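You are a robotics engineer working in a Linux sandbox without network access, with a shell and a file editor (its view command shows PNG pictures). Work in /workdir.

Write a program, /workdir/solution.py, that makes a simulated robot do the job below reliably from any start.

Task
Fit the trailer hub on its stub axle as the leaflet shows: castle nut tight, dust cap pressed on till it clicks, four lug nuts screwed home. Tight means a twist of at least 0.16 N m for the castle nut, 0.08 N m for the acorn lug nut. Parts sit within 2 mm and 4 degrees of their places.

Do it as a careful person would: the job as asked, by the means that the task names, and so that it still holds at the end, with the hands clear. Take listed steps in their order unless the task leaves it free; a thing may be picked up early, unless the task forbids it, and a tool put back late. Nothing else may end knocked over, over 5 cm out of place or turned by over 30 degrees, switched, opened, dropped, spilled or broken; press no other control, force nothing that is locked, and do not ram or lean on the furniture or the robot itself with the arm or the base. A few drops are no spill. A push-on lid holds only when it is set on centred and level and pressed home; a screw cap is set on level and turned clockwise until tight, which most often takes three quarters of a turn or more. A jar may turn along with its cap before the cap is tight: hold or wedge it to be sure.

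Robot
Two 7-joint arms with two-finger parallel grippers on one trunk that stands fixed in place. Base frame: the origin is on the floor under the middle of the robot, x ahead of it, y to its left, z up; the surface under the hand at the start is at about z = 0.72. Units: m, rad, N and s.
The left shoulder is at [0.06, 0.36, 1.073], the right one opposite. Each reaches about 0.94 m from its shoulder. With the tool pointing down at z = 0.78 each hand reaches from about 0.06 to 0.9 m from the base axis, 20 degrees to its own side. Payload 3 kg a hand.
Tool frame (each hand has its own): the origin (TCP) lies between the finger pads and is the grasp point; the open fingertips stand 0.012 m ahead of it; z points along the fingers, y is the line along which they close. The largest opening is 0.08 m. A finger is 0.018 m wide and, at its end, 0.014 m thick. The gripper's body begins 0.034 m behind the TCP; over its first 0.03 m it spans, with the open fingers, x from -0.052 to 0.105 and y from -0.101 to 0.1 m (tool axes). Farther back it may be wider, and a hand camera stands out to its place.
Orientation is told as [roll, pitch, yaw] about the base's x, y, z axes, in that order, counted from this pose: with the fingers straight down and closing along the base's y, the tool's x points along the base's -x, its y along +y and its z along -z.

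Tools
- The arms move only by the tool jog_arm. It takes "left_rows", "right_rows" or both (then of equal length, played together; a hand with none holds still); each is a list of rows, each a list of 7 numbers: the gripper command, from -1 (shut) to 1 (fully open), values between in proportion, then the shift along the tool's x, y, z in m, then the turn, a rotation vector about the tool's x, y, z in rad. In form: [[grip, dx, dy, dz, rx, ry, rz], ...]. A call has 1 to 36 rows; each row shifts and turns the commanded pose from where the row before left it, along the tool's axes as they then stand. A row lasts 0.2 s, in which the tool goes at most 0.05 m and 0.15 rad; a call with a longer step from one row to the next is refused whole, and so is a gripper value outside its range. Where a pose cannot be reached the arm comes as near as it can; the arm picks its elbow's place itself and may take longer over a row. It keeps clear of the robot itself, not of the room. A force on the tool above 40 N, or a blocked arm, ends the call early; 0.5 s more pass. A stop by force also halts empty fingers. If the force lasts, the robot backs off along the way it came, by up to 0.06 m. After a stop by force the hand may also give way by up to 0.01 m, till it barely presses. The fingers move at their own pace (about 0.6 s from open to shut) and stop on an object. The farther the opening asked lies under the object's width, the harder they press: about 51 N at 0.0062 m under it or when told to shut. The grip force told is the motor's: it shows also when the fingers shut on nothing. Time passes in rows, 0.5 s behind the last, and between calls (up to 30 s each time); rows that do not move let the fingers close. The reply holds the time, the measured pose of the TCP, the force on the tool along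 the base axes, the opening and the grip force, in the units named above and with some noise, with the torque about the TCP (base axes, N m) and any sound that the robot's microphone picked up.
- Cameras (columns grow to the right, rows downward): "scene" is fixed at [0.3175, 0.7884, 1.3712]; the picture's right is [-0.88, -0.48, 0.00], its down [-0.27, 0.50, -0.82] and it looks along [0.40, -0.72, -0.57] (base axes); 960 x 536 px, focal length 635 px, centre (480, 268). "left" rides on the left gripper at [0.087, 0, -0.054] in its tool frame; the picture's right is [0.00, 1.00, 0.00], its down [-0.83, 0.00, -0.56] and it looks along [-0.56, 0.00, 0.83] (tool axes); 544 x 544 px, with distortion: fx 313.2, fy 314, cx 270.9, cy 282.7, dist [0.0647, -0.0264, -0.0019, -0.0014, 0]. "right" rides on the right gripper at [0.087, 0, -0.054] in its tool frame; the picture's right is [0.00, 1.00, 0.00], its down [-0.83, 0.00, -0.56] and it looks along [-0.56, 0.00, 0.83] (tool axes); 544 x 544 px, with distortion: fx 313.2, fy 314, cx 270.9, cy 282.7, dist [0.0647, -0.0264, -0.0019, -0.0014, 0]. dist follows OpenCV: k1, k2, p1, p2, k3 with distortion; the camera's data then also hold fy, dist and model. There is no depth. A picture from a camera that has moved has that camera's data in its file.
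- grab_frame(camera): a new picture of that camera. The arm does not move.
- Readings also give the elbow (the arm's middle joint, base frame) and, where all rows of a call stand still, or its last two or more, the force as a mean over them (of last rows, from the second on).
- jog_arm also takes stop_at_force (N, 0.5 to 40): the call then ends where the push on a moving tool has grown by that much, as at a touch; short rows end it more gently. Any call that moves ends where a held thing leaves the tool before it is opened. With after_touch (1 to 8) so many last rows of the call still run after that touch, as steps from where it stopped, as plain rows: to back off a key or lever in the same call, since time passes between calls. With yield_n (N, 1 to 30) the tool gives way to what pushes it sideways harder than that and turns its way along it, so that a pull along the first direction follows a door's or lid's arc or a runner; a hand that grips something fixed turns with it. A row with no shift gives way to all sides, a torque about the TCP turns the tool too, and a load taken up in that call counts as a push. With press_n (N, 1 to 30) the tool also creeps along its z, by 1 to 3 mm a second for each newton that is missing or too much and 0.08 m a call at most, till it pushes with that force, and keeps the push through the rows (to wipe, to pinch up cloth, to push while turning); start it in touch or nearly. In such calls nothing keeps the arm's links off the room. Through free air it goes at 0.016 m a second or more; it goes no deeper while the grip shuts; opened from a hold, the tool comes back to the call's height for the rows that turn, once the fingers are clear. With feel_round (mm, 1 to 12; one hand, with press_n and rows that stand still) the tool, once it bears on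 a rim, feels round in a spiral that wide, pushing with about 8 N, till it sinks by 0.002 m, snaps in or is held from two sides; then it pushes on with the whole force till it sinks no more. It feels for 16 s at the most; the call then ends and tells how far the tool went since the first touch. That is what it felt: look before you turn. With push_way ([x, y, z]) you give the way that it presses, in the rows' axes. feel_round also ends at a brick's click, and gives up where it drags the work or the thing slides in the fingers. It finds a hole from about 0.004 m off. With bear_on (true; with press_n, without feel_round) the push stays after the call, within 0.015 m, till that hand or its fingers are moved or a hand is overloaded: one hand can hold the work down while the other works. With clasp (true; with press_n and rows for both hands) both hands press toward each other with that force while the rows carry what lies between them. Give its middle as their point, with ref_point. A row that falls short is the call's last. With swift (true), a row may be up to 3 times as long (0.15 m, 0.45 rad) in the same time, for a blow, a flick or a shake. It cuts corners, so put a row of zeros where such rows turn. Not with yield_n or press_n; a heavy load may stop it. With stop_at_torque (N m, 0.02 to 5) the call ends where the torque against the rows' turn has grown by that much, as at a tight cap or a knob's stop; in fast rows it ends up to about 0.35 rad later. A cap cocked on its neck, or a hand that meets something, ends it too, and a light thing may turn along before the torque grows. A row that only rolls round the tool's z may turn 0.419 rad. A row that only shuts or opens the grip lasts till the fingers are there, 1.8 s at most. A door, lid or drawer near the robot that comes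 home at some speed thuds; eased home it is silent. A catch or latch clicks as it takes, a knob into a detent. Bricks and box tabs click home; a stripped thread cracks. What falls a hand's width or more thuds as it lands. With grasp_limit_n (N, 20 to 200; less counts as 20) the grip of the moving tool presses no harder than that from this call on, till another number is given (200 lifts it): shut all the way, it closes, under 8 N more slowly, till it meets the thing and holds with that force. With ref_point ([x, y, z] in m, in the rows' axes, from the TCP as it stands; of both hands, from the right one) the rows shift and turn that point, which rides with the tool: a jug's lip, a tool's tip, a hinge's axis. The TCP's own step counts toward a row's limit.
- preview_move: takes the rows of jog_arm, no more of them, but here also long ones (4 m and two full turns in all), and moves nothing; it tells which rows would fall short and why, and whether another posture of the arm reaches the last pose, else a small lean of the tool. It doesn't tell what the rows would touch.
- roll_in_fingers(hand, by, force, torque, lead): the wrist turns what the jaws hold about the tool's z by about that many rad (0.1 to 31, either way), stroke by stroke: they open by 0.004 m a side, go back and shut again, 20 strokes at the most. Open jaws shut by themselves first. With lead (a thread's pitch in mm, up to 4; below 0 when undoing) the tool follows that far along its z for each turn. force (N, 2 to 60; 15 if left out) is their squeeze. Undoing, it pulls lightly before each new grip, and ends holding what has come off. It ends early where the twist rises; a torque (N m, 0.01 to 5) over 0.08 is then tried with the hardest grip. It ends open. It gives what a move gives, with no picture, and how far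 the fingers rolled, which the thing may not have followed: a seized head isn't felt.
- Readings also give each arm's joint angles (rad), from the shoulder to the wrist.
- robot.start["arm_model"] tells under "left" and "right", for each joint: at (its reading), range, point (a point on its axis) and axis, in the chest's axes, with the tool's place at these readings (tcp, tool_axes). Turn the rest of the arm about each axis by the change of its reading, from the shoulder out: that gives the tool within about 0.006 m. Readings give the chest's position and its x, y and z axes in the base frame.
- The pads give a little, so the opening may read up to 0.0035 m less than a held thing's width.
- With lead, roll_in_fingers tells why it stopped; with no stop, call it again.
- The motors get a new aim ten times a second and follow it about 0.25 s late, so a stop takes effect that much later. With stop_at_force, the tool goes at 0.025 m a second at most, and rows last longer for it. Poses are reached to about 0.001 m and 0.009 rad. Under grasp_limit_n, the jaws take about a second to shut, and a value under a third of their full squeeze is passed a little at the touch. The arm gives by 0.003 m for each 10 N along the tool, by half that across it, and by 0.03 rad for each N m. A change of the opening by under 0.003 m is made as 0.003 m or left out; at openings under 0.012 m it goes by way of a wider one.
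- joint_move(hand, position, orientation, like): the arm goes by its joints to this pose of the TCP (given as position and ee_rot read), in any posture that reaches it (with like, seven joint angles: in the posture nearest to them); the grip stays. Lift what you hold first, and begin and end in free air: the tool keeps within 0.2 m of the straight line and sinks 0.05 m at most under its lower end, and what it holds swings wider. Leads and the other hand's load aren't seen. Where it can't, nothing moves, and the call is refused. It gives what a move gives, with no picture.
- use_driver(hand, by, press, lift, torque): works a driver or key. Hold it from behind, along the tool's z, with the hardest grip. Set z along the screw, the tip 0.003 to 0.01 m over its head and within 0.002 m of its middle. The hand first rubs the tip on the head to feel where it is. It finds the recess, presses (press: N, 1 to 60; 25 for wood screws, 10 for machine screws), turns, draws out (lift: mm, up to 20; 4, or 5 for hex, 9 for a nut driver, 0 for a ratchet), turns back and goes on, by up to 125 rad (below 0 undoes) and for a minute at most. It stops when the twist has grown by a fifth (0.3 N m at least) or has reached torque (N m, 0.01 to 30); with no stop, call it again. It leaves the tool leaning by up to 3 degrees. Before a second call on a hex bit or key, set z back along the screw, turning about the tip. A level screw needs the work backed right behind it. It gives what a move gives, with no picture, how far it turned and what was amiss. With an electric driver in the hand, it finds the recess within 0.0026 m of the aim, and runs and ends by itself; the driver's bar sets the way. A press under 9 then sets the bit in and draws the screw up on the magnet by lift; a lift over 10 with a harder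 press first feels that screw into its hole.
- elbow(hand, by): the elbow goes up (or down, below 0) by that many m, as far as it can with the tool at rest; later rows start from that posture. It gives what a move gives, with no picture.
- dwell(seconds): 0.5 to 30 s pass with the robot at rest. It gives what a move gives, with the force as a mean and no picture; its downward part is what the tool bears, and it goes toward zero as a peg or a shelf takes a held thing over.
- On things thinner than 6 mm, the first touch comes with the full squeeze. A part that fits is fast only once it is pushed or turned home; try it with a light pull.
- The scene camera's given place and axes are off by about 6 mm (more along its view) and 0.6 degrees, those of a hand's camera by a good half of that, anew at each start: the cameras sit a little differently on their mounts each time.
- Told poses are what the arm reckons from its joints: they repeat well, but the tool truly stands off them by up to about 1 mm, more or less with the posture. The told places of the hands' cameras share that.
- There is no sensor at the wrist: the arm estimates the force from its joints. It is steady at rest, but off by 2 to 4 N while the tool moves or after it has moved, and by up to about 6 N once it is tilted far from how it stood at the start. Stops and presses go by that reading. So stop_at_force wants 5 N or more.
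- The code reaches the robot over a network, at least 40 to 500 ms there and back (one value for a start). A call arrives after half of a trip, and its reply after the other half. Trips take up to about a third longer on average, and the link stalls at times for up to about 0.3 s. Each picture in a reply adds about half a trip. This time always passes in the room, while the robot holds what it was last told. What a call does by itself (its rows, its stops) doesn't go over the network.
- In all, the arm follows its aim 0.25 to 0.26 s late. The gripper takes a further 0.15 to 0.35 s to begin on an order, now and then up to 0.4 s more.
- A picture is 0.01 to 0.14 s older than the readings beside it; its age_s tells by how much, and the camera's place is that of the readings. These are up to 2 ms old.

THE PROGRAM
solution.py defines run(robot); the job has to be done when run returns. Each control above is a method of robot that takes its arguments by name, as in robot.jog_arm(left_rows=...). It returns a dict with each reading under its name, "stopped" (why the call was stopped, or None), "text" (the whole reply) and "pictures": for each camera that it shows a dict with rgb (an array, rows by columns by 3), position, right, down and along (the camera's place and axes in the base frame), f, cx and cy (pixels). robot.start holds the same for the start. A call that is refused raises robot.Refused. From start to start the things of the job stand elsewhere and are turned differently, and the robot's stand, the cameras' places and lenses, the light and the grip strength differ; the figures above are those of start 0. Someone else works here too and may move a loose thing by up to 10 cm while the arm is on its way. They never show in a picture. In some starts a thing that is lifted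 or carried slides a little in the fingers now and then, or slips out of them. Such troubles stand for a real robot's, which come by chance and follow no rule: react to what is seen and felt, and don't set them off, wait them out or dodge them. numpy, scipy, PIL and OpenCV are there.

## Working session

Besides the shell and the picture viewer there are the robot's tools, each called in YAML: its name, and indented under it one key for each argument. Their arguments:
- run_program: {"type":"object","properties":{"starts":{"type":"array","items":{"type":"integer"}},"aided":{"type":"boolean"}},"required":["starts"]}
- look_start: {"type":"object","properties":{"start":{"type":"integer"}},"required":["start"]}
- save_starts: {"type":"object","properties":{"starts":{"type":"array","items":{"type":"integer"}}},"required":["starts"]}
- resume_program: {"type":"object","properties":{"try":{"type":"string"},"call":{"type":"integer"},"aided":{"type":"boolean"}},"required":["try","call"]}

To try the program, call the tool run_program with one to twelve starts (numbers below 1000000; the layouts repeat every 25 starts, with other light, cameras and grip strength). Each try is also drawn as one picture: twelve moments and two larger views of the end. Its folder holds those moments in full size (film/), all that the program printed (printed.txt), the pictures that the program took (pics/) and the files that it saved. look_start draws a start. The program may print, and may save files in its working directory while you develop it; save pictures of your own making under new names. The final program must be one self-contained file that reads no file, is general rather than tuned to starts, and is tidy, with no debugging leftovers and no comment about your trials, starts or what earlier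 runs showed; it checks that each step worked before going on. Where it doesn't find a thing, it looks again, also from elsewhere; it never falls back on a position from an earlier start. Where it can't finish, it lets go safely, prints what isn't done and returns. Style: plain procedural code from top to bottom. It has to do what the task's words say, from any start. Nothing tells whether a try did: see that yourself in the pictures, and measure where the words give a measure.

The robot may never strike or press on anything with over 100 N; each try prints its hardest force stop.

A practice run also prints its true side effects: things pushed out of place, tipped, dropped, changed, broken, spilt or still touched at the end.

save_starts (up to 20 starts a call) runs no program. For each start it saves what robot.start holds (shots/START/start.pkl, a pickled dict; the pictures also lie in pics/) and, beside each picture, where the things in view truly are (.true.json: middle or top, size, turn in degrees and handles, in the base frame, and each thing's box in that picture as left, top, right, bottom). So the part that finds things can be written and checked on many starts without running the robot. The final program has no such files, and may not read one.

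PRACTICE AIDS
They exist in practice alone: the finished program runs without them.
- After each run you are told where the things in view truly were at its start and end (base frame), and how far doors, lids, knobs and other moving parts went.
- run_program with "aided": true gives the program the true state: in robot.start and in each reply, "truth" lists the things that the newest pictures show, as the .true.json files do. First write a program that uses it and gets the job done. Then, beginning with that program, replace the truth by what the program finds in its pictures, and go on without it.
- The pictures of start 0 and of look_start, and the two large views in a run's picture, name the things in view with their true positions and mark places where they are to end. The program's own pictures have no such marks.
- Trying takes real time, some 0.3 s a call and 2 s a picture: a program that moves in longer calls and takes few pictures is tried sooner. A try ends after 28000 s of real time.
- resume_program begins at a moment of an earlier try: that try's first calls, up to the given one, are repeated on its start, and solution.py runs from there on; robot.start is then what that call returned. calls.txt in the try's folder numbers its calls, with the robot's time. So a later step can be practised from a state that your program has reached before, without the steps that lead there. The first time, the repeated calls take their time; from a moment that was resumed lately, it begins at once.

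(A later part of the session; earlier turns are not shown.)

```bash
cd /workdir; cat src/j_mount.py src/k_lugs.py src/l_run.py
```

```text
# ---------------------------------------------------------------- fitting the parts on the axle

AXLE_TOP = 126 * MM
CASTLE_YAW, CASTLE_GRIP, CASTLE_PITCH = 60 * DEG, 129.5 * MM, 1.5 * MM
TAPS = np.array([[0, 0, 0]] + [radius * heading(angle * DEG) for radius, first in ((1.1, 0), (2.2, 30))
                               for angle in range(first, 360, 60)]) * MM


def held_height(arm):
    return held_pose(arm)[0][2]


def bring_over(job, arm, place, yaw):
    """Carry the held part, upright, to a place, and allow for any slide in the fingers on the way."""
    for _ in range(3):
        goal = holding_at(arm.held, place, yaw, upright_pitch(arm.held.pose[1][:, 2]))
        near = np.linalg.norm(goal[0] - arm.aim[0]) < 20 * MM
        way = route(arm, arm.aim, goal, 10 * MM) if near else free_way(job, arm, goal, margin=8 * MM)
        before = arm.held.pose
        if not (way and carry_through(arm, way) and see_held(arm)):
            return False
        if not fit_for_mounting(arm.held.kind, arm.held.pose[1][:, 2]):
            return False
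        if arm.held.pose is before:
            break
    return True


def lower_onto(arm, rim, narrow, bottom, taps):
    """Lower the held part over a rim and through a narrow place; the heights are those of its middle.

    The hand steers onto its line while the part still has play. Where that lands on the rim, it tries beside.
    """
    (start, axes), top = arm.aim, held_height(arm)
    for offset in taps:
        line = start + offset - top * UP
        move(arm, line + top * UP, axes)
        for height in np.linspace(top, narrow + 1.5 * MM, 4)[1:]:
            true_up(arm, 0.6)
            if not move(arm, line + height * UP, axes, step=10 * MM, stop_at_force=6):
                break
        else:
            true_up(arm, 0.6)
            if move(arm, line + max(narrow - 8 * MM, bottom) * UP, axes, step=2 * MM, stop_at_force=6):
                move(arm, line + bottom * UP, axes, step=10 * MM, stop_at_force=6)
        if held_height(arm) < rim - 3 * MM:
            return True
        move(arm, np.append(arm.aim[0][:2], start[2]), axes, step=10 * MM)
        if not still_holds(arm):
            break
    return False


def lowest_height(job, arm):
    """How low the held part's middle can be brought over the axle before the hand meets something."""
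    heights = np.arange(PARTS[arm.held.kind].seat - 2 * MM, held_height(arm), 0.5 * MM)
    places = arm.aim[0] + (heights[:, None] - held_height(arm)) * UP
    body = np.concatenate([HAND_POINTS, finger_points(arm.width)])
    return heights[np.argmax(clearance(placed(body, places, arm.aim[1]), solids_of(job)) > 1.5 * MM)]


def put_on_axle(job, arm):
    """Lower the held part over the spindle as far as it or the hand goes, and let go of it."""
    kind = arm.held.kind
    clear = AXLE_TOP + SHAPES[kind].foot
    rim = PARTS[kind].seat + 10 * MM if kind == "dust cap" else clear
    narrow = rim - {"washer": 0, "castle nut": 0, "dust cap": 2}.get(kind, 14) * MM
    if not bring_over(job, arm, (clear + 12 * MM) * UP, CASTLE_YAW if kind == "castle nut" else 0.0):
        return False
    if kind == "seal":
        # Squeezed, it only passes the thread; over that it is let out.
        shift(arm, (AXLE_TOP - 7 * MM - held_height(arm)) * UP, step=10 * MM, stop_at_force=6)
        set_fingers(arm, 47 * MM)
    if not lower_onto(arm, rim, narrow, rim - 8 * MM if kind == "castle nut" else lowest_height(job, arm), TAPS):
        return False
    let_go(arm, 0.17 - arm.place[2])
    return True


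def push_down(job, arm, kind, yaw):
    """Level a ring that hangs askew on the spindle, with a fingertip on either side, so that it slides down."""
    arm.opening = 44 * MM if kind == "hub" else 28 * MM
    if not travel(job, arm, (0.16 * UP, attitude(yaw)), margin=4 * MM):
        return False
    bottom = max(PARTS[kind].seat + SHAPES[kind].foot + FINGERTIP, 98 * MM)
    move(arm, bottom * UP, attitude(yaw), step=2 * MM, stop_at_force=15)
    return move(arm, 0.16 * UP, step=15 * MM)


def tighten_castle_nut(job, arm):
    """Turn the castle nut clockwise, stroke by stroke, till the twist rises twice running."""
    arm.opening, yaw, stops = 42 * MM, CASTLE_YAW, 0
    if not travel(job, arm, (0.16 * UP, attitude(yaw))):
        return False
    move(arm, CASTLE_GRIP * UP, step=10 * MM, stop_at_force=7)
    for _ in range(18 if abs(arm.place[2] - CASTLE_GRIP) < 3 * MM else 0):
        set_fingers(arm, 0, grasp_limit_n=40)
        if not 27 * MM < arm.width < 36 * MM:
            break
        end = yaw - 60 * DEG if stops else CASTLE_YAW - 240 * DEG
        move(arm, (CASTLE_GRIP - CASTLE_PITCH * (yaw - end) / (2 * np.pi)) * UP, attitude(end), angle=0.12,
             stop_at_torque=0.45)
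        reached = lean_and_yaw(arm, arm.place, arm.axes)[1]
        stops = 0 if "torque" not in arm.stopped else 1 if yaw - reached > 20 * DEG else stops + 1
        if stops == 2:
            break
        yaw = CASTLE_YAW + wrapped(reached - CASTLE_YAW + 25 * DEG, 60 * DEG) - 25 * DEG
        set_fingers(arm, 42 * MM)
        move(arm, CASTLE_GRIP * UP, attitude(yaw), angle=0.4)
    let_go(arm)
    return stops == 2


def has_clicked(arm):
    return "snap" in arm.heard or "click" in arm.heard


def press_cap_home(job, arm):
    """Press the cap down with the shut fingertips till it clicks."""
    home = PARTS["dust cap"].seat + SHAPES["dust cap"].foot + FINGERTIP
    if not travel(job, arm, ((home + 25 * MM) * UP, attitude(0.0))):
        return False
    set_fingers(arm, 0, grasp_limit_n=20)
    for force in (25, 32, 38):
        move(arm, (home + 10 * MM) * UP, step=10 * MM)
        move(arm, (home - 15 * MM) * UP, step=2 * MM, stop_at_force=force)
        if has_clicked(arm) or arm.place[2] < home - 4 * MM:
            break
    move(arm, (home + HOVER) * UP, step=15 * MM)
    return has_clicked(arm)


def shows_brass(view, radius, height):
    """Whether the near side of a circle round the axle is yellow."""
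    toward = np.arctan2(view.place[1], view.place[0])
    points = np.array([radius * heading(toward + angle * DEG) + height * UP for angle in range(-90, 91, 10)])
    red, _, blue = np.median(sample(view, view.rgb, points[None])[0], 0)
    return blue < 0.75 * red


def is_seated(job, kind):
    """Look whether the part that was fitted last sits on the axle at its height."""
    seat, views = PARTS[kind].seat, []
    for _ in range(2):
        views += look_at(job, job.left, seat * UP, 0.14 + SHAPES[kind].radius, 2, views, job.fitted[-1])
        follow_board(job, views)
        fit = fit_upright(kind, views, np.zeros(3), np.array([seat]))
        if (fit.share > PARTS[kind].share and abs(fit.pose[0][2] - seat) < 2 * MM
                and (kind != "washer" or any(shows_brass(view, 16 * MM, seat + 1.5 * MM) for view in views))):
            return True
    return False


def bring_home(job, kind):
    """Screw, press or nudge a part that is on the axle down to its seat. True once it is seen to be there."""
    if kind in ("castle nut", "dust cap"):
        finish = tighten_castle_nut if kind == "castle nut" else press_cap_home
        return any(finish(job, job.left) and is_seated(job, kind) for _ in range(3))
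    return is_seated(job, kind) or any(push_down(job, job.left, kind, yaw * DEG) and is_seated(job, kind)
                                       for yaw in (-90, 0, -135))


def look_on_spindle(job, kind):
    """Where a part is caught askew on the spindle, count it among the loose things, so that it is taken again."""
    heights = np.arange(max(PARTS[kind].seat + 5 * MM, 93 * MM), AXLE_TOP + SHAPES[kind].foot + 3 * MM, 3 * MM)
    views = look_at(job, job.left, heights.mean() * UP, 0.14 + SHAPES[kind].radius, 3)
    fit = fit_askew(kind, views, grid_round(np.zeros(3), 9 * MM, heights), (5, 15, 27, 40, 55))
    place, axes = fit.pose
    if fit.share > 0.2 and place[2] > heights[0] and (axes[2, 2] < np.cos(8 * DEG) or np.hypot(*place[:2]) > 2 * MM):
        job.loose.append(make_thing(kind, fit.pose))
        job.loose[-1].looked = job.left


def fit_on_axle(job, kind):
    """Fetch a part and fit it. One that was lost over the axle and lies nowhere near may have landed on it."""
    for _ in range(6):
        if not fetch(job, kind):
            return False
        job.left.heard = ""
        if not put_on_axle(job, job.left):
            recover(job, job.left)
        if lacking(job, kind):
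            job.fitted.append(make_thing(kind, (PARTS[kind].seat * UP, UPRIGHT)))
            if bring_home(job, kind):
                return True
            job.fitted.pop()
            look_on_spindle(job, kind)
    return False


# ---------------------------------------------------------------- the lug nuts

# Each nut is screwed on at the same angle round the axle, where the left hand has room; the hub is turned to it.
WORK_ANGLE = 135 * DEG
STUD_TOP = 81.5 * MM
LUG_PITCH = 1.27 * MM
LUG_TAPS = np.array([[0, 0, 0], [1.5, 0, 0], [-1.5, 0, 0], [3, 0, 0], [-3, 0, 0], [0, 2, 0], [0, -2, 0]]) * MM


def at_stud(angle, height, swing):
    """The tool's pose with a nut between its fingertips, leaning away from the hub and swung round the stud."""
    axes = attitude(angle - np.pi + swing, 30 * DEG)
    return STUD_CIRCLE * heading(angle) + height * UP - 5 * MM * axes[:, 2], axes


def swung(angle, height, start, end, step):
    return [at_stud(angle, height, swing) for swing in np.linspace(start, end, int(abs(end - start) / step) + 2)[1:]]


def reach_stud(job, arm, pose, opening):
    """Bring the open fingers round a stud or its nut, from above."""
    arm.opening = opening
    hover = (pose[0] - HOVER * pose[1][:, 2], pose[1])
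    if not travel(job, arm, hover, route(arm, hover, pose), 4 * MM):
        return False
    move(arm, pose[0], step=10 * MM, stop_at_force=7)
    if np.linalg.norm(arm.place - pose[0]) < 3 * MM:
        arm.aim = pose if not arm.stopped else arm.aim
        return True
    leave_stud(arm, opening)
    return False


def leave_stud(arm, opening=34 * MM):
    arm.held = None
    set_fingers(arm, opening)
    shift(arm, -HOVER * arm.aim[1][:, 2], step=10 * MM)


def look_at_stud(job):
    """The angle of the stud that is nearest to the work angle, and the height of a nut on it, if there is one."""
    hub = next(thing for thing in job.fitted if thing.kind == "hub")
    views = []
    for _ in range(3):
        views += look_at(job, job.left, STUD_CIRCLE * heading(WORK_ANGLE) + 70 * MM * UP, 0.16, 3, views, hub)
        follow_board(job, views)
        fit = fit_upright("capped hub", views, np.zeros(3), np.array([PARTS["hub"].seat]))
        if fit.share > 0.17:
            break
    else:
        return None, None
    angle = WORK_ANGLE + wrapped(np.arctan2(fit.pose[1][1, 0], fit.pose[1][0, 0]), 90 * DEG)
    stud = fit.pose[0] + STUD_CIRCLE * heading(angle)
    hub.solids = make_thing("hub", (hub.pose[0], turn(UP * (angle - 45 * DEG)))).solids
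    hub.solids[3::2, 4:] = 12 * MM, 100 * MM
    nut = fit_upright("lug nut", views, stud, np.arange(76, 97, 2) * MM)
    return angle, nut.pose[0][2] if nut.share > 0.17 else None


def turn_hub(job, arm, angle, has_nut):
    """Take the stud that stands at an angle between the fingers and lead it round to the work angle."""
    height, width = 78 * MM, 26 * MM if has_nut else 15 * MM
    swing = np.clip(WORK_ANGLE - angle, -30 * DEG, 30 * DEG)
    if not reach_stud(job, arm, at_stud(angle, height, swing), width + 12 * MM):
        return
    set_fingers(arm, width)
    shares = np.linspace(0, 1, int(abs(WORK_ANGLE - angle) / (5 * DEG)) + 2)[1:]
    follow(arm, [at_stud(angle + share * (WORK_ANGLE - angle), height, swing * (1 - share)) for share in shares])
    set_fingers(arm, 0, grasp_limit_n=20)
    leave_stud(arm)


def set_nut_on_stud(job, arm, angle):
    """Lower the held nut onto the stud and give it a first turn."""
    stud, rim, yaw = STUD_CIRCLE * heading(angle), STUD_TOP + SHAPES["lug nut"].foot, angle - np.pi
    if not bring_over(job, arm, stud + (rim + 10 * MM) * UP, yaw):
        return False
    if not lower_onto(arm, rim - 2 * MM, rim, rim - 14 * MM, LUG_TAPS @ turn(UP * yaw).T):
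        return False
    middle, pitch = arm.aim[0] + arm.aim[1] @ arm.held.pose[0], upright_pitch(arm.held.pose[1][:, 2])
    follow(arm, [holding_at(arm.held, middle, yaw - swing * DEG, pitch) for swing in (6, 12)])
    leave_stud(arm)
    return True


def run_down_nut(arm, angle, height, count):
    """Give the nut quick strokes of a sixth of a turn each."""
    for first in range(0, count, 3):
        level = height - first * LUG_PITCH / 6
        turning, back = (swung(angle, level, way * 30 * DEG, -way * 30 * DEG, 16 * DEG) for way in (1, -1))
        poses = back[-1:] + turning + turning[-1:] + back
        openings = [18 * MM] * (len(turning) + 1) + [29 * MM] * (len(back) + 1)
        repeats = min(3, count - first)
        if not follow(arm, poses * repeats, openings * repeats, swift=True, grasp_limit_n=200):
            return False
    return True


def tighten_nut(arm, angle, height):
    """Turn the nut on, stroke by stroke, till the twist rises twice running."""
    swing, stops = 30 * DEG, 0
    for _ in range(22):
        set_fingers(arm, 0, grasp_limit_n=40)
        follow(arm, swung(angle, height, swing, min(-30 * DEG, swing - 20 * DEG), 5 * DEG), stop_at_torque=0.35)
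        reached = wrapped(lean_and_yaw(arm, arm.place, arm.axes)[1] - angle + np.pi)
        stops = 0 if "torque" not in arm.stopped else 1 if swing - reached > 15 * DEG else stops + 1
        if stops == 2:
            return True
        set_fingers(arm, 29 * MM)
        swing = reached + 60 * DEG if reached < -20 * DEG else reached
        follow(arm, swung(angle, height, reached, swing, 7 * DEG))
    return False


def screw_home(job, arm, angle, height):
    """Screw down the nut that stands at a height on the stud."""
    seat = PARTS["lug nut"].seat
    if not reach_stud(job, arm, at_stud(angle, height, 30 * DEG), 34 * MM):
        return False
    count = int((height - seat - 1.2 * MM) / LUG_PITCH * 6)
    tight = run_down_nut(arm, angle, height, count) and tighten_nut(arm, angle, seat + 2 * MM)
    leave_stud(arm)
    return tight


def fit_lug_nuts(job):
    """Screw a nut home on each stud in turn, and leave the hub turned as the leaflet shows it."""
    arm, in_work, tight = job.left, False, False
    for _ in range(40):
        angle, height = look_at_stud(job)
        if angle is None:
            return False
        home = height is not None and height < PARTS["lug nut"].seat + 2 * MM
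        if in_work and tight and home:
            job.todo.remove("lug nut")
            in_work, job.setbacks = False, 0
        if job.todo and home and not in_work:
            turn_hub(job, arm, angle + 90 * DEG, False)
        elif abs(angle - WORK_ANGLE) > (8 if job.todo else 2) * DEG:
            turn_hub(job, arm, angle, height is not None)
        elif not job.todo:
            return True
        elif height is not None:
            in_work, tight = True, screw_home(job, arm, angle, height)
        elif fetch(job, "lug nut"):
            in_work, tight = set_nut_on_stud(job, arm, angle), False
            if not in_work:
                recover(job, arm)
        else:
            return False
    return False


# ---------------------------------------------------------------- the job

def locate_axle(job, start):
    """Roughly where the axle stands. Where the first pictures don't show it, the hands look from other places."""
    pictures = [straightened(start["pictures"][name]) for name in ("left", "right")]
    for x, y in ((0.55, 0.2), (0.45, 0.35), (0.65, 0.3)):
        if find_plate(pictures) is not None:
            break
        for arm in (job.left, job.right):
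            move(arm, [x, np.copysign(y, arm.shoulder[1]), 0.38], attitude(0.0))
            pictures.append(snap(arm).picture)
    return find_plate(pictures)


def get_to_know_the_bench(job, start):
    """Find the axle, calibrate both hands' cameras on its plate and find the parts."""
    origin = locate_axle(job, start)
    if origin is None:
        return False
    set_origin(job.right, origin)
    views = []
    for arm in (job.right, job.left):
        set_origin(job.left, job.right.origin)
        taken = calibrate(job, arm)
        if not taken:
            return False
        views += taken
    search(job, views=views)
    for _ in range(8):
        doubtful = [thing for thing in job.loose if not thing.sure]
        if doubtful:
            inspect(job, nearer_arm(job, doubtful[0].pose[0]), doubtful[0])
        elif any(lacking(job, kind) for kind in PARTS):
            search(job)
    return True


def do_steps(job):
    if not job.fitted:
        clear_behind_axle(job)
    while job.todo[0] != "lug nut":
        job.setbacks = 0
        if not fit_on_axle(job, job.todo[0]):
            return False
        job.todo.pop(0)
    return fit_lug_nuts(job)


def make_job(robot):
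    return SimpleNamespace(left=make_arm(robot, "left"), right=make_arm(robot, "right"), loose=[], fitted=[], empty=[],
                           unknown=ANY_PART, todo=list(PARTS) + ["lug nut"] * 3, setbacks=0)


def run(robot):
    job, done = make_job(robot), False
    try:
        done = get_to_know_the_bench(job, robot.start) and do_steps(job)
    except robot.Refused as refusal:
        print("A move was refused:", refusal)
    for arm in (job.left, job.right):
        empty_hand(job, arm)
        park(job, arm)
    print("The hub is fitted." if done else "Not done: " + (", ".join(job.todo) or "turning the hub to its angle"))
```

```bash
cd /workdir; cat src/d_camera.py | sed -n 1,170p; cat vw.py; cat lg.sh
```

```text
# ---------------------------------------------------------------- cameras

def straightened(picture):
    """A picture of a hand's camera with its lens's distortion taken out."""
    lens = np.array([[picture["f"], 0, picture["cx"]], [0, picture["fy"], picture["cy"]], [0, 0, 1]])
    rgb, bend = np.ascontiguousarray(picture["rgb"]), np.array(picture["dist"], float)
    maps = cv2.initUndistortRectifyMap(lens, bend, None, lens, rgb.shape[1::-1], cv2.CV_32FC1)
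    filled = cv2.remap(np.ones(rgb.shape[:2], np.uint8), *maps, cv2.INTER_NEAREST)
    return dict(picture, rgb=cv2.remap(rgb, *maps, cv2.INTER_CUBIC), lens=lens, filled=filled)


def make_view(picture, mount, origin):
    """A picture with its camera's pose, corrected by the error of the mount (a shift and a turn)."""
    told = Rotation.from_matrix(np.array([picture["right"], picture["down"], picture["along"]]).T).as_matrix()
    return SimpleNamespace(picture=picture, rgb=picture["rgb"], matrix=told @ turn(mount[3:]) @ picture["lens"].T,
                           place=np.array(picture["position"]) + told @ mount[:3] - origin)


def project(view, points):
    """Pixel columns and rows of points; those behind the camera land far outside the picture."""
    rays = (points - view.place) @ view.matrix
    return rays[..., :2] / np.maximum(rays[..., 2:], 1e-4)


def sample(view, image, points):
    """What an image of the view shows at a grid of points."""
    return cv2.remap(image, np.float32(project(view, points)), None, cv2.INTER_LINEAR).astype(np.float32)


def flat_map(view, corner, size, cell):
    """The view laid onto a level plane: rows run along x, columns along y."""
    steps = np.stack(np.meshgrid(np.arange(size[0]), np.arange(size[1]), [0], indexing="ij"), -1)[:, :, 0]
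    return sample(view, view.rgb, corner + steps * cell)


def snap(arm):
    picture = straightened(arm.robot.grab_frame(camera=arm.name)["pictures"][arm.name])
    view = make_view(picture, arm.mount, arm.origin)
    add_edges(view, arm.place, arm.axes, arm.width)
    return view


def look_at(job, arm, target, distance, count, earlier=(), subject=None):
    """Pictures of a place from sides that differ as much as the arm and the things around allow."""
    park(job, other_arm(job, arm))
    yaws, pitches, ranges = (grid.ravel() for grid in np.meshgrid(
        np.arange(-180, 180, 20) * DEG, np.array([-30, -15, 0, 15]) * DEG, distance * np.array([1, 1.25, 1.6])))
    axes = attitude(yaws, pitches)
    sights = axes @ CAMERA_AXIS
    places = target - axes @ CAMERA_PLACE - ranges[:, None] * sights
    cost = 0.3 * strain(arm, places, axes) + 1.2 * (ranges / distance - 1)
    body = np.concatenate([HAND_POINTS, finger_points(FULL_OPENING)])
    cost[clearance(placed(body, places, axes), solids_of(job)) < 15 * MM] = np.inf
    rays = target - sights[:, None] * np.arange(25, 160, 8)[:, None] * MM
    cost += np.clip(1 - clearance(rays, solids_of(job, subject)) / (10 * MM), 0, 1)
    views = []
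    while len(views) < count and np.isfinite(cost).any():
        others = np.array([unit(target - view.place) for view in [*earlier, *views]]).reshape(-1, 3)
        apart = np.arccos(np.clip(sights @ others.T, -1, 1)).min(1, initial=45 * DEG)
        swing = np.abs(lean_and_yaw(arm, places, axes)[1] - lean_and_yaw(arm, *arm.aim)[1])
        best = np.argmin(cost + 0.12 * swing - 1.6 * apart + 0.3 * np.abs(sights[:, 2] + 0.85))
        cost[best] = np.inf
        arm.opening = FULL_OPENING
        if travel(job, arm, (places[best], axes[best])):
            views.append(snap(arm))
    return views


def find_plate(pictures):
    """Where the blue axle plate lies in the base frame, with wood all round it; None if it doesn't show."""
    corner, size, cell = np.array([0.35, -0.6, BOARD_HEIGHT + 10 * MM]), (200, 300), 4 * MM
    plate, wood = np.zeros(size), np.zeros(size)
    for picture in pictures:
        view = make_view(picture, np.zeros(6), np.zeros(3))
        red, _, blue = np.moveaxis(flat_map(view, corner, size, cell), -1, 0)
        plate += blue > 1.25 * red + 5
        wood += red > 1.15 * blue + 5
    plate, wood = (votes / np.maximum(plate + wood, 1) for votes in (plate, wood))
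    inside = cv2.blur(plate, (43, 35))
    around = (cv2.blur(wood, (55, 47)) * 55 * 47 - cv2.blur(wood, (43, 35)) * 43 * 35) / (55 * 47 - 43 * 35)
    row, column = np.unravel_index(np.argmax(inside * around), size)
    if inside[row, column] * around[row, column] < 0.4:
        return None
    return corner + [row * cell, column * cell, -10 * MM]


def find_holes(view, search):
    """Pixel places of those holes of the axle plate that show clearly, by their numbers."""
    cell = 0.25 * MM
    half = int(search / cell) + 32
    radius = np.hypot(*np.mgrid[-32:33, -32:33]) * cell
    inner, outer = radius < 4 * MM, (radius > 6 * MM) & (radius < 8 * MM)
    found = {}
    for number, hole in enumerate(PLATE_HOLES):
        corner = hole - [half * cell, half * cell, 0]
        patch = flat_map(view, corner, (2 * half + 1,) * 2, cell)
        blue = cv2.GaussianBlur(np.maximum(patch[..., 2] - 0.5 * patch[..., 0], 0), (0, 0), 1.5)
        ring = cv2.erode(blue, outer.astype(np.uint8)) - cv2.filter2D(blue, -1, inner / inner.sum())
        row, column = np.unravel_index(ring[32:-32, 32:-32].argmax(), (2 * half - 63,) * 2)
        near = blue[row:row + 65, column:column + 65]
        plate, dark = np.median(near[outer]), np.median(near[inner])
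        weight = np.clip((plate - near) / max(plate - dark, 1) * 3 - 1, 0, 1) * (radius < 6.5 * MM)
        size = np.sqrt(weight.sum() / np.pi) * cell
        if ring[row + 32, column + 32] > 8 and dark < 0.6 * plate and 4.2 * MM < size < 5.8 * MM:
            middle = (np.mgrid[:65, :65] * weight).sum((1, 2)) / weight.sum() + [row, column]
            found[number] = project(view, corner + np.append(middle * cell, 0))
    return found


def solve_mount(sightings, origin):
    """The camera's mount error and the board's origin that explain the sightings of the holes best."""
    def misfit(values):
        mount, place = values[:6], np.append(values[6:], BOARD_HEIGHT)
        errors = [project(make_view(picture, mount, place), PLATE_HOLES[list(holes)]) - list(holes.values())
                  for picture, holes in sightings if holes]
        return np.concatenate([np.concatenate(errors).ravel() / 0.3, mount[:3] / (4 * MM), mount[3:] / (0.4 * DEG)])

    fit = least_squares(misfit, np.r_[np.zeros(6), origin[:2]], loss="soft_l1", f_scale=2, x_scale=MM)
    return fit.x[:6], np.append(fit.x[6:], BOARD_HEIGHT), 0.3 * np.median(np.abs(fit.fun[:-6]))


def calibrate(job, arm):
    """Learn from the holes of the axle plate how the hand's camera sits and where the axle stands.

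    Gives the views that it took, or none where it doesn't succeed.
    """
    views = []
    for count, distance in ((6, 0.28), (3, 0.34), (3, 0.25)):
        views += look_at(job, arm, 30 * MM * UP, distance, count, views)
        origin = find_plate([view.picture for view in views])
        if origin is None:
            continue
        set_origin(arm, origin)
        for search in (18 * MM, 3 * MM):
            sightings = [(view.picture, find_holes(make_view(view.picture, arm.mount, arm.origin), search))
                         for view in views]
            seen, error = sum(len(holes) for _, holes in sightings), np.inf
            if seen >= 6:
                arm.mount, origin, error = solve_mount(sightings, arm.origin)
                set_origin(arm, origin)
        if seen >= 16 and error < 0.5:
            for view in views:
                vars(view).update(vars(make_view(view.picture, arm.mount, arm.origin)))
            return views
    return []


def follow_board(job, views):
    """The board lies loose. Where the plate's holes show that it has crept, its frame goes along."""
    offsets = []
    for view in views:
        for number, pixel in find_holes(view, 6 * MM).items():
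            ray = np.linalg.solve(view.matrix.T, [*pixel, 1])
            offsets.append(view.place - PLATE_HOLES[number] - ray * (view.place - PLATE_HOLES[number])[2] / ray[2])
    creep = np.median(offsets, 0) if len(offsets) >= 5 else np.zeros(3)
    if np.linalg.norm(creep) > 0.7 * MM:
        for arm in (job.left, job.right):
            set_origin(arm, arm.origin + creep)
        for view in views:
            view.place = view.place - creep
import sys,glob,pickle,cv2,numpy as np
import full
from full import *
np.set_printoptions(precision=2,suppress=True,linewidth=200)
def load(run,call):
    d=pickle.load(open(glob.glob(f'runs/{run}/views/{call:04d}.pkl')[0],'rb'))
    if not d['mount'].any():
        e=next(e for c in calls(run) if c>call for e in [pickle.load(open(f'runs/{run}/views/{c:04d}.pkl','rb'))] if e['mount'].any() and hands(run)[c]==hands(run)[call]); d['mount'],old,d['origin']=e['mount'],d['origin'],e['origin']; d['tool']=(d['tool'][0]+old-d['origin'],*d['tool'][1:])
    rgb=cv2.imdecode(d['jpg'],1); pic=dict(d['pic'],rgb=rgb); pic['filled']=straightened(pic)['filled']
    v=make_view(pic,d['mount'],d['origin']); add_edges(v,*d['tool']); v.tool=d['tool']; v.held=d['held']; v.truth=d['truth']; v.At=d['At']; v.call=call
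    return v
import functools
@functools.cache
def hands(run): return {int(l.split()[0]):l.split()[2] for l in open(f'runs/{run}/log.txt') if ' grab_frame ' in l and l[0]!='#'}
def calls(run): return [int(f[-8:-4]) for f in sorted(glob.glob(f'runs/{run}/views/*.pkl'))]
def crop(v,c,rr,size=400,gamma=0.8):
    uv=project(v,c); px=rr*313/np.linalg.norm(v.place-c); k=size/(2*px)
    M=np.array([[k,0,size/2-k*uv[0]],[0,k,size/2-k*uv[1]]]); im=cv2.warpAffine(v.rgb,M,(size,size),flags=cv2.INTER_CUBIC)
    return (255*(im/255.)**gamma).astype(np.uint8)[...,::-1].copy(),M
def over(im,M,v,kind,pose,col=(0,255,0)):
    for u in project(v,placed(outline(SHAPES[kind],pose,v,1000)[0],*pose)):
        q=M@[u[0],u[1],1]; cv2.circle(im,(int(round(q[0])),int(round(q[1]))),1,col,-1)
    return im
def held_pose(v): return v.tool[0]+v.tool[1]@v.held.pose[0],v.tool[1]@v.held.pose[1]
def truths(v,name): return [(np.array(t['centre'])-v.At,t['yaw'],t['tilt']) for t in v.truth if name in t['name']]
def sheet(ims,cols,path='v/a.png'):
    ims=list(ims)
    while len(ims)%cols: ims.append(np.zeros_like(ims[0]))
    cv2.imwrite(path,np.vstack([np.hstack(ims[i:i+cols]) for i in range(0,len(ims),cols)]))
if __name__=='__main__':
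    ims=[]; mode=sys.argv[1]
    for a in sys.argv[2:]:
        run,cs=a.split(':')
        for c in cs.split(','):
            v=load(run,int(c))
            if mode=='held':
                p=held_pose(v); im,M=crop(v,p[0],max(SHAPES[v.held.kind].radius*1.5,0.03)); over(im,M,v,v.held.kind,p)
            elif mode=='full': im=cv2.resize((255*(v.rgb/255.)**0.8).astype(np.uint8)[...,::-1],(400,400),interpolation=cv2.INTER_AREA)
            else:
                x=[float(t) for t in mode.split(',')]; im,M=crop(v,np.array(x[:3])*MM,x[3]*MM)
            cv2.putText(im,f'{run}:{c}',(4,14),0,0.45,(0,255,255),1); ims.append(im)
    sheet(ims,min(len(ims),3 if len(ims)<7 else 4))
#!/bin/bash
# lg.sh RUN FROM TO
grep -v '^#' runs/$1/log.txt | awk -v a=$2 -v b=$3 '$1>=a && $1<=b' | grep -v 'preview_move\|grab_frame' | sed 's/ q\[[^]]*\]//; s/jog_arm //; s/stopped in row \([0-9]*\) ([a-z]* hand): /ROW\1 /; s/; the commanded pose.*//; s/the force on the tool changed by as much as was asked/touch/; s/grasp_limit_n/lim/; s/stop_at_//; s/, /,/g' | cut -c1-${4:-220}
```

```bash
cd /workdir; for s in 151 159; do echo == $s; grep -v " stop \| way \|found\|lacking" runs/030_start$s/ev.txt | awk '/CHECKPOINT seal/{p=1} p' | head -48 | cut -c1-190; done
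```

```text
== 151
337 486s CHECKPOINT seal
337 486s > fit_on_axle  seal
337 486s   > fetch  seal
337 486s     > carry_out  plan[seal (-105.2,164.9,11.0) L m=True c=0.13]
337 486s       > inspect  L seal(-105.2,164.9,11.0) tilt0 dir142 TRUE d(0.2,0.1,0.0) y-90 t0
346 495s         close seal fit[(-105.4,165.3,11.4) tilt1 dir-172 sh0.36 sc800] 3 views  TRUE d(0.4,-0.3,-0.4) y-90 t0
346 495s       < inspect  = seal(-105.5,165.3,11.0) tilt0 dir-172 TRUE d(0.5,-0.3,0.0) y-90 t0 
346 495s     < carry_out  = False 
346 495s     > carry_out  plan[seal (-105.5,165.3,11.0) L m=True c=0.12]
346 495s       > pick_up  L seal(-105.5,165.3,11.0) tilt0 dir-172 TRUE d(0.5,-0.3,0.0) y-90 t0 [grasp[(-105.5,165.3,14.0) pitch-0 o66 c0.12] x6]
355 510s         see_held seal True was (-0.8,0.0,2.9) up0 fit (-2.7,-0.0,5.0) up2 sh 0.39 0.41 0.40 0.41 0.37 0.23 0.39 sc387 w40.5  TRUE in hand (-1.6,0.2,4.4) t1
355 510s       < pick_up  = True 
355 510s     < carry_out  = True 
355 510s   < fetch  = True 
355 510s   > put_on_axle  L
358 514s       see_held seal True was (-0.8,0.0,2.9) up0 fit (-2.8,-0.0,5.0) up2 sh 0.32 0.32 0.31 0.19 0.31 0.25 0.31 sc264 w40.5  TRUE in hand (-1.3,-0.6,3.9) t0
358 514s     < bring_over  L (0.0,0.0,141.0) 0.0000 = True 
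360 518s     < lowest_height  L = 0.0915 
366 525s     < lower_onto L 0.1290 0.1150 0.0915 # = True 
366 525s     steer (-0.3,0.8,0.9) (-0.4,-0.6,-0.5) (0.9,0.5,0.3) (-0.5,-0.1,0.0) end (-0.0,-0.3,90.5)
368 528s   < put_on_axle  = True 
368 528s   > bring_home  seal
374 532s       upright seal fit[(-0.1,-1.8,36.2) tilt1 dir-131 sh0.19 sc168] yaw-4 2 views  TRUE d(1.1,-0.2,0.8) y-4 t11
380 543s       upright seal fit[(-0.3,-1.4,36.7) tilt2 dir-132 sh0.15 sc176] yaw-2 4 views  TRUE d(1.3,-0.6,0.3) y-4 t11
380 543s     < is_seated  seal = False 
380 543s     > push_down  L seal -1.5708
384 557s     < push_down  = True 
390 563s       upright seal fit[(-0.3,-1.8,36.4) tilt4 dir-67 sh0.22 sc212] yaw-5 2 views  TRUE d(1.3,-0.2,0.6) y-4 t11
396 570s       upright seal fit[(0.4,-2.0,36.3) tilt2 dir-98 sh0.17 sc245] yaw0 4 views  TRUE d(0.6,-0.0,0.7) y-4 t11
396 570s     < is_seated  seal = False 
396 570s     > push_down  L seal 0.0000
400 581s     < push_down  = True 
406 586s       upright seal fit[(-0.3,-1.7,36.0) tilt1 dir172 sh0.17 sc137] yaw-1 2 views  TRUE d(1.3,-0.3,1.0) y-4 t11
412 597s       upright seal fit[(-0.3,-1.6,35.9) tilt1 dir-145 sh0.15 sc165] yaw-6 4 views  TRUE d(1.3,-0.4,1.1) y-4 t11
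412 597s     < is_seated  seal = False 
412 597s     > push_down  L seal -2.3562
416 612s     < push_down  = True 
422 618s       upright seal fit[(0.3,-0.7,37.5) tilt2 dir-96 sh0.17 sc131] yaw1 2 views  TRUE d(0.7,-1.3,-0.5) y-4 t11
428 625s       upright seal fit[(0.3,-2.2,36.3) tilt5 dir-63 sh0.20 sc351] yaw-1 4 views  TRUE d(0.7,0.2,0.7) y-4 t11
428 625s     < is_seated  seal = False 
428 625s   < bring_home  = False 
428 625s   > look_on_spindle  seal
437 635s   < look_on_spindle  = None 
437 635s   > fetch  seal
437 635s     > search  None []
489 700s     < search  = None cpu7
489 700s     > carry_out  plan[seal (-2.1,1.6,11.4) L m=None c=inf]
489 700s       > inspect  L seal(-2.1,1.6,11.4) tilt8 dir144 TRUE d(3.1,-3.6,25.6) y-4 t11
== 159
93 166s CHECKPOINT seal
93 166s > fit_on_axle  seal
93 166s   > fetch  seal
93 166s     > carry_out  plan[seal (-105.1,165.1,11.0) L m=True c=0.12]
93 166s       > inspect  L seal(-105.1,165.1,11.0) tilt0 dir126 TRUE d(0.1,-0.1,0.0) y-90 t0
102 177s         close seal fit[(-104.8,165.1,10.9) tilt1 dir100 sh0.51 sc1199] 3 views  TRUE d(-0.2,-0.1,0.1) y-90 t0
102 177s       < inspect  = seal(-104.8,165.1,11.0) tilt0 dir100 TRUE d(-0.2,-0.1,0.0) y-90 t0 
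102 177s     < carry_out  = False 
102 177s     > carry_out  plan[seal (-104.8,165.1,11.0) L m=True c=0.11]
102 177s       > pick_up  L seal(-104.8,165.1,11.0) tilt0 dir100 TRUE d(-0.2,-0.1,0.0) y-90 t0 [grasp[(-104.8,165.1,14.0) pitch0 o66 c0.11] x6]
111 192s         see_held seal True was (-0.0,-0.0,3.0) up-0 fit (-0.2,0.0,4.4) up1 sh 0.36 0.38 0.37 0.39 0.38 0.37 0.26 sc326 w41.8  TRUE in hand (0.1,0.9,3.9) t3
111 192s       < pick_up  = True 
111 192s     < carry_out  = True 
111 192s   < fetch  = True 
111 192s   > put_on_axle  L
114 196s       see_held seal True was (-0.0,-0.0,3.0) up-0 fit (-0.2,-0.0,4.0) up1 sh 0.35 0.35 0.34 0.35 0.33 0.33 0.23 sc286 w41.8  TRUE in hand (0.0,0.8,3.8) t3
114 196s     < bring_over  L (0.0,0.0,141.0) 0.0000 = True 
116 200s     < lowest_height  L = 0.0905 
122 207s     < lower_onto L 0.1290 0.1150 0.0905 # = True 
122 207s     steer (-0.1,-0.1,-0.1) (-0.2,0.2,-0.2) (-0.2,0.2,0.6) (-0.1,-0.0,0.2) end (0.1,-0.1,90.4)
124 211s   < put_on_axle  = True 
124 211s   > bring_home  seal
130 216s       upright seal fit[(0.6,0.4,35.7) tilt2 dir177 sh0.17 sc121] yaw3 2 views  TRUE d(-0.6,1.6,1.3) y-59 t10
136 227s       upright seal fit[(-0.1,1.2,36.8) tilt1 dir-162 sh0.19 sc304] yaw2 4 views  TRUE d(0.1,0.8,0.2) y-59 t10
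136 227s     < is_seated  seal = False 
136 227s     > push_down  L seal -1.5708
140 242s     < push_down  = True 
146 249s       upright seal fit[(0.4,0.6,36.9) tilt1 dir34 sh0.20 sc174] yaw-3 2 views  TRUE d(-0.4,1.4,0.1) y-59 t10
152 255s       upright seal fit[(-0.2,1.2,36.9) tilt2 dir137 sh0.17 sc244] yaw6 4 views  TRUE d(0.2,0.8,0.1) y-59 t10
152 255s     < is_seated  seal = False 
152 255s     > push_down  L seal 0.0000
156 267s     < push_down  = True 
162 272s       upright seal fit[(0.1,1.1,36.4) tilt3 dir161 sh0.19 sc157] yaw8 2 views  TRUE d(-0.1,0.9,0.6) y-59 t10
168 283s       upright seal fit[(-0.1,1.0,37.1) tilt2 dir120 sh0.19 sc307] yaw3 4 views  TRUE d(0.1,1.0,-0.1) y-59 t10
168 283s     < is_seated  seal = False 
168 283s     > push_down  L seal -2.3562
172 299s     < push_down  = True 
178 306s       upright seal fit[(-0.2,1.1,37.2) tilt1 dir58 sh0.25 sc248] yaw-0 2 views  TRUE d(0.2,0.9,-0.2) y-59 t10
184 313s       upright seal fit[(-0.2,0.8,37.0) tilt2 dir105 sh0.19 sc320] yaw2 4 views  TRUE d(0.2,1.2,-0.0) y-59 t10
184 313s     < is_seated  seal = False 
184 313s   < bring_home  = False 
184 313s   > look_on_spindle  seal
193 325s   < look_on_spindle  = None 
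193 325s   > fetch  seal
193 325s     > search  None []
245 402s     < search  = None cpu3
245 402s     > search  None []
297 490s     < search  = None cpu3
```

```bash
cd /workdir; for r in runs/0{1,2,3}*; do [ -f $r/ev.txt ] || continue; l=$(grep -m1 -A3 "> bring_home  seal" $r/ev.txt | grep -m1 "upright seal" | sed 's/.*fit//' | cut -c1-120); [ -n "$l" ] && echo "$(basename $r) $l $(grep -B6 -m1 '> bring_home  seal' $r/ev.txt | grep -o 'end (.*' )"; done; diff <(cat src_bak_025/*.py) <(cat src/*.py) | head -150
```

```text
024_start102 [(0.1,0.7,32.7) tilt1 dir-126 sh0.07 sc-45] yaw3 2 views  TRUE d(-6.1,-0.7,82.3) y-37 t56 end (0.2,0.2,111.6)
024_start106 [(-0.1,0.7,32.3) tilt1 dir98 sh0.05 sc-77] yaw2 2 views  TRUE d(-0.9,-0.7,66.7) y-71 t39 end (2.2,0.2,101.4)
024_start116 [(-0.0,0.3,33.6) tilt0 dir-102 sh0.39 sc475] yaw-0 2 views  TRUE d(0.0,-0.3,-0.6) y-45 t0 
024_start124 [(-0.0,0.5,32.0) tilt1 dir-140 sh0.08 sc-34] yaw2 2 views  TRUE d(0.0,-0.5,66.0) y-51 t33 end (1.6,-0.1,101.1)
025_start127 [(-0.6,0.2,33.5) tilt0 dir-31 sh0.34 sc408] yaw0 2 views  TRUE d(0.6,0.8,-0.5) y-37 t0 end (-0.7,-0.2,84.7)
025_start130 [(-0.6,0.1,34.0) tilt0 dir-68 sh0.40 sc530] yaw1 2 views  TRUE d(0.6,-0.1,-1.0) y-52 t0 end (0.0,0.3,87.2)
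025_start131 [(-0.1,0.4,33.2) tilt0 dir-119 sh0.38 sc486] yaw2 2 views  TRUE d(0.1,-0.4,-0.2) y-103 t0 end (0.6,-0.3,83.7)
025_start133 [(-0.4,0.7,32.7) tilt1 dir166 sh0.09 sc-14] yaw-2 2 views  TRUE d(-104.6,164.3,-21.7) y-90 t0 
025_start137 [(-0.1,0.8,33.6) tilt0 dir108 sh0.41 sc517] yaw2 2 views  TRUE d(0.1,-0.8,-0.6) y-37 t0 end (-0.0,-0.1,85.7)
025_start138 [(-0.7,0.1,33.2) tilt0 dir-136 sh0.37 sc447] yaw0 2 views  TRUE d(0.7,-0.1,-0.2) y-52 t0 end (0.0,-0.8,88.8)
025_start141 [(0.4,-0.1,33.0) tilt0 dir-176 sh0.43 sc544] yaw-2 2 views  TRUE d(-0.4,0.1,0.0) y-67 t0 
025_start143 [(-0.8,-0.1,33.4) tilt0 dir-97 sh0.38 sc478] yaw1 2 views  TRUE d(0.8,0.1,-0.4) y-53 t0 end (0.4,-0.1,83.7)
030_start150 [(-0.4,0.1,33.3) tilt0 dir126 sh0.41 sc512] yaw2 2 views  TRUE d(0.4,-0.1,-0.3) y-46 t0 end (0.1,0.4,91.4)
030_start151 [(-0.1,-1.8,36.2) tilt1 dir-131 sh0.19 sc168] yaw-4 2 views  TRUE d(1.1,-0.2,0.8) y-4 t11 end (-0.0,-0.3,90.5)
030_start154 [(-0.0,0.3,33.4) tilt0 dir-168 sh0.40 sc512] yaw0 2 views  TRUE d(0.0,-0.3,-0.4) y46 t0 end (0.4,0.1,84.7)
030_start159 [(0.6,0.4,35.7) tilt2 dir177 sh0.17 sc121] yaw3 2 views  TRUE d(-0.6,1.6,1.3) y-59 t10 end (0.1,-0.1,90.4)
030_start160 [(0.1,0.1,33.3) tilt0 dir-106 sh0.40 sc513] yaw-1 2 views  TRUE d(-0.1,-0.1,-0.3) y152 t0 end (-0.1,0.2,84.1)
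030_start161 [(-0.4,0.1,33.7) tilt0 dir-129 sh0.41 sc544] yaw-1 2 views  TRUE d(0.4,-0.1,-0.7) y5 t180 end (-0.2,0.4,83.1)
507a508,522
> def follow_board(job, views):
>     """The board lies loose. Where the plate's holes show that it has crept, its frame goes along."""
>     offsets = []
>     for view in views:
>         for number, pixel in find_holes(view, 6 * MM).items():
>             ray = np.linalg.solve(view.matrix.T, [*pixel, 1])
>             offsets.append(view.place - PLATE_HOLES[number] - ray * (view.place - PLATE_HOLES[number])[2] / ray[2])
>     creep = np.median(offsets, 0) if len(offsets) >= 5 else np.zeros(3)
>     if np.linalg.norm(creep) > 0.7 * MM:
>         for arm in (job.left, job.right):
>             set_origin(arm, arm.origin + creep)
>         for view in views:
>             view.place = view.place - creep
> 
> 
569c584
< SQUEEZED_SEAL = make_shape([SEAL * [1.08, 0.92, 1]])
---
> SQUEEZED_SEAL = make_shape([SEAL * [1.08, 0.84, 1]])
1028a1044
> SEAL_SQUEEZE = 42 * MM
1098a1115,1130
> def twist_off(job, arm, seal):
>     """Draw the seal, which clings to its peg, off with a twist as wide as there is room for."""
>     middle, (place, axes) = seal.pose[0], arm.aim
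>     body = np.concatenate([HAND_POINTS, finger_points(PARTS["seal"].width)])
>     for angle in (-40, 40, -20, 20, 0):
>         twists = turn(np.linspace(0, angle * DEG, 7)[:, None] * UP)
>         places, all_axes = middle + twists @ (place - middle) + np.linspace(0, 7 * MM, 7)[:, None] * UP, twists @ axes
>         room = clearance(placed(body, places, all_axes), solids_of(job))
>         if room.min() > min(room[0] - MM, 4 * MM) and strain(arm, places, all_axes).max() < 1:
>             break
>     for goal in ((places[-1], all_axes[-1]), (places[-1] + 33 * MM * UP, all_axes[-1])):
>         if not move(arm, *goal, step=15 * MM, angle=0.1):
>             move(arm, *goal, step=15 * MM, angle=0.1)
>     return see_held(arm)
> 
> 
1116c1148
<     set_fingers(arm, 46 * MM if kind == "seal" else 0, grasp_limit_n=part.force)
---
>     set_fingers(arm, SEAL_SQUEEZE if kind == "seal" else 0, grasp_limit_n=part.force)
1123,1128c1155
<     if kind != "seal":
<         return carry_through(arm, route(arm, arm.aim, hover, 8 * MM))
<     # Off its peg the seal gives way, and the fingers are kept where they then stand.
<     move(arm, hover[0], step=21 * MM)
<     arm.opening = np.clip(arm.width, 44 * MM, 46 * MM)
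<     return see_held(arm)
---
>     return twist_off(job, arm, thing) if kind == "seal" else carry_through(arm, route(arm, arm.aim, hover, 8 * MM))
1138c1165
<     if not (way and carry_through(giver, way) and see_held(giver)):
---
>     if not (way and carry_through(giver, way)):
1139a1167
>     see_held(giver)
1355a1384,1387
>     if kind == "seal":
>         # Squeezed, it only passes the thread; over that it is let out.
>         shift(arm, (AXLE_TOP - 7 * MM - held_height(arm)) * UP, step=10 * MM, stop_at_force=6)
>         set_fingers(arm, 47 * MM)
1427a1460
>         follow_board(job, views)
1516a1550
>         follow_board(job, views)
1522,1524c1556,1557
<     studs = placed(STUD_CIRCLE * np.array([heading(angle * DEG) for angle in range(45, 360, 90)]), *fit.pose)
<     stud = studs[np.argmax(studs @ heading(WORK_ANGLE))]
<     angle = np.arctan2(stud[1], stud[0]) % (2 * np.pi)
---
>     angle = WORK_ANGLE + wrapped(np.arctan2(fit.pose[1][1, 0], fit.pose[1][0, 0]), 90 * DEG)
>     stud = fit.pose[0] + STUD_CIRCLE * heading(angle)
1552c1585
<     follow(arm, [holding_at(arm.held, middle, yaw - swing * DEG, pitch) for swing in (7.5, 15, 22.5, 30)])
---
>     follow(arm, [holding_at(arm.held, middle, yaw - swing * DEG, pitch) for swing in (6, 12)])
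1610c1643
<         elif abs(angle - WORK_ANGLE) > (8 if job.todo else 2.5) * DEG:
---
>         elif abs(angle - WORK_ANGLE) > (8 if job.todo else 2) * DEG:
```

```bash
cd /workdir; ./lg.sh 030_start151 356 369 260; python vw.py 0,0,35,45 030_start151:371,374,377,380 030_start159:127,130; ls runs/030_start151/views | sed -n 60,90p | tr '\n' ' '
```

```text
357 514.6 l n=17  p[0.7645,0.0193,0.8759] r[0.002,-0.004,0.0] F[0.0,-0.8,0.2] T[-0.07,-0.02,0.11] w0.0405 g2.2  
359 517.4 l n=3 {'force': 6} p[0.7651,0.0194,0.8538] r[0.0,-0.004,-0.002] F[2.0,-0.5,0.2] T[0.04,0.23,0.04] w0.0481 g51.1  
360 518.8 l n=1  p[0.7648,0.0195,0.8548] r[0.0,-0.004,-0.002] F[1.8,-0.8,1.1] T[0.08,0.23,0.06] w0.0487 g12.9  
361 519.7 l n=1  p[0.7648,0.0195,0.8548] r[0.0,-0.004,-0.002] F[1.9,-0.8,1.1] T[0.08,0.24,0.06] w0.0487 g12.9  
362 520.5 l n=1 {'force': 6} p[0.7647,0.0181,0.8522] r[0.002,-0.004,-0.002] F[0.5,0.3,0.2] T[-0.07,0.01,0.17] w0.0487 g13.1  
363 521.5 l n=1 {'force': 6} p[0.766,0.0192,0.8519] r[-0.007,0.007,-0.002] F[1.7,-0.4,0.9] T[-0.03,0.14,0.02] w0.0487 g12.9  
364 522.4 l n=1 {'force': 6} p[0.7646,0.0186,0.8505] r[0.002,0.005,0.007] F[1.0,-1.4,0.9] T[0.08,0.06,0.05] w0.0487 g13.2  
365 524.0 l n=5 {'force': 6} p[0.7654,0.0182,0.8408] r[0.002,0.0,0.0] F[0.5,-0.2,0.6] T[-0.04,0.06,0.11] w0.0487 g13.1  
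366 525.2 l n=2 {'force': 6} p[0.765,0.0184,0.8254] r[0.002,0.0,0.0] F[2.3,-1.2,0.6] T[0.02,0.09,0.12] w0.0487 g13.2  
367 526.3 l n=1  p[0.765,0.0184,0.8255] r[0.002,0.0,0.0] F[2.2,-1.2,0.6] T[0.03,0.08,0.12] w0.0587 g0.0  
368 528.1 l n=6  p[0.7652,0.0191,0.9023] r[0.002,0.0,0.0] F[1.8,-0.9,-1.1] T[0.04,0.13,-0.07] w0.0587 g0.1  
0194.pkl 0197.pkl 0202.pkl 0205.pkl 0208.pkl 0211.pkl 0214.pkl 0217.pkl 0220.pkl 0223.pkl 0228.pkl 0231.pkl 0234.pkl 0237.pkl 0240.pkl 0243.pkl 0246.pkl 0249.pkl 0254.pkl 0257.pkl 0260.pkl 0263.pkl 0266.pkl 0269.pkl 0272.pkl 0275.pkl 0280.pkl 0283.pkl 0286.pkl 0289.pkl 0292.pkl 
```

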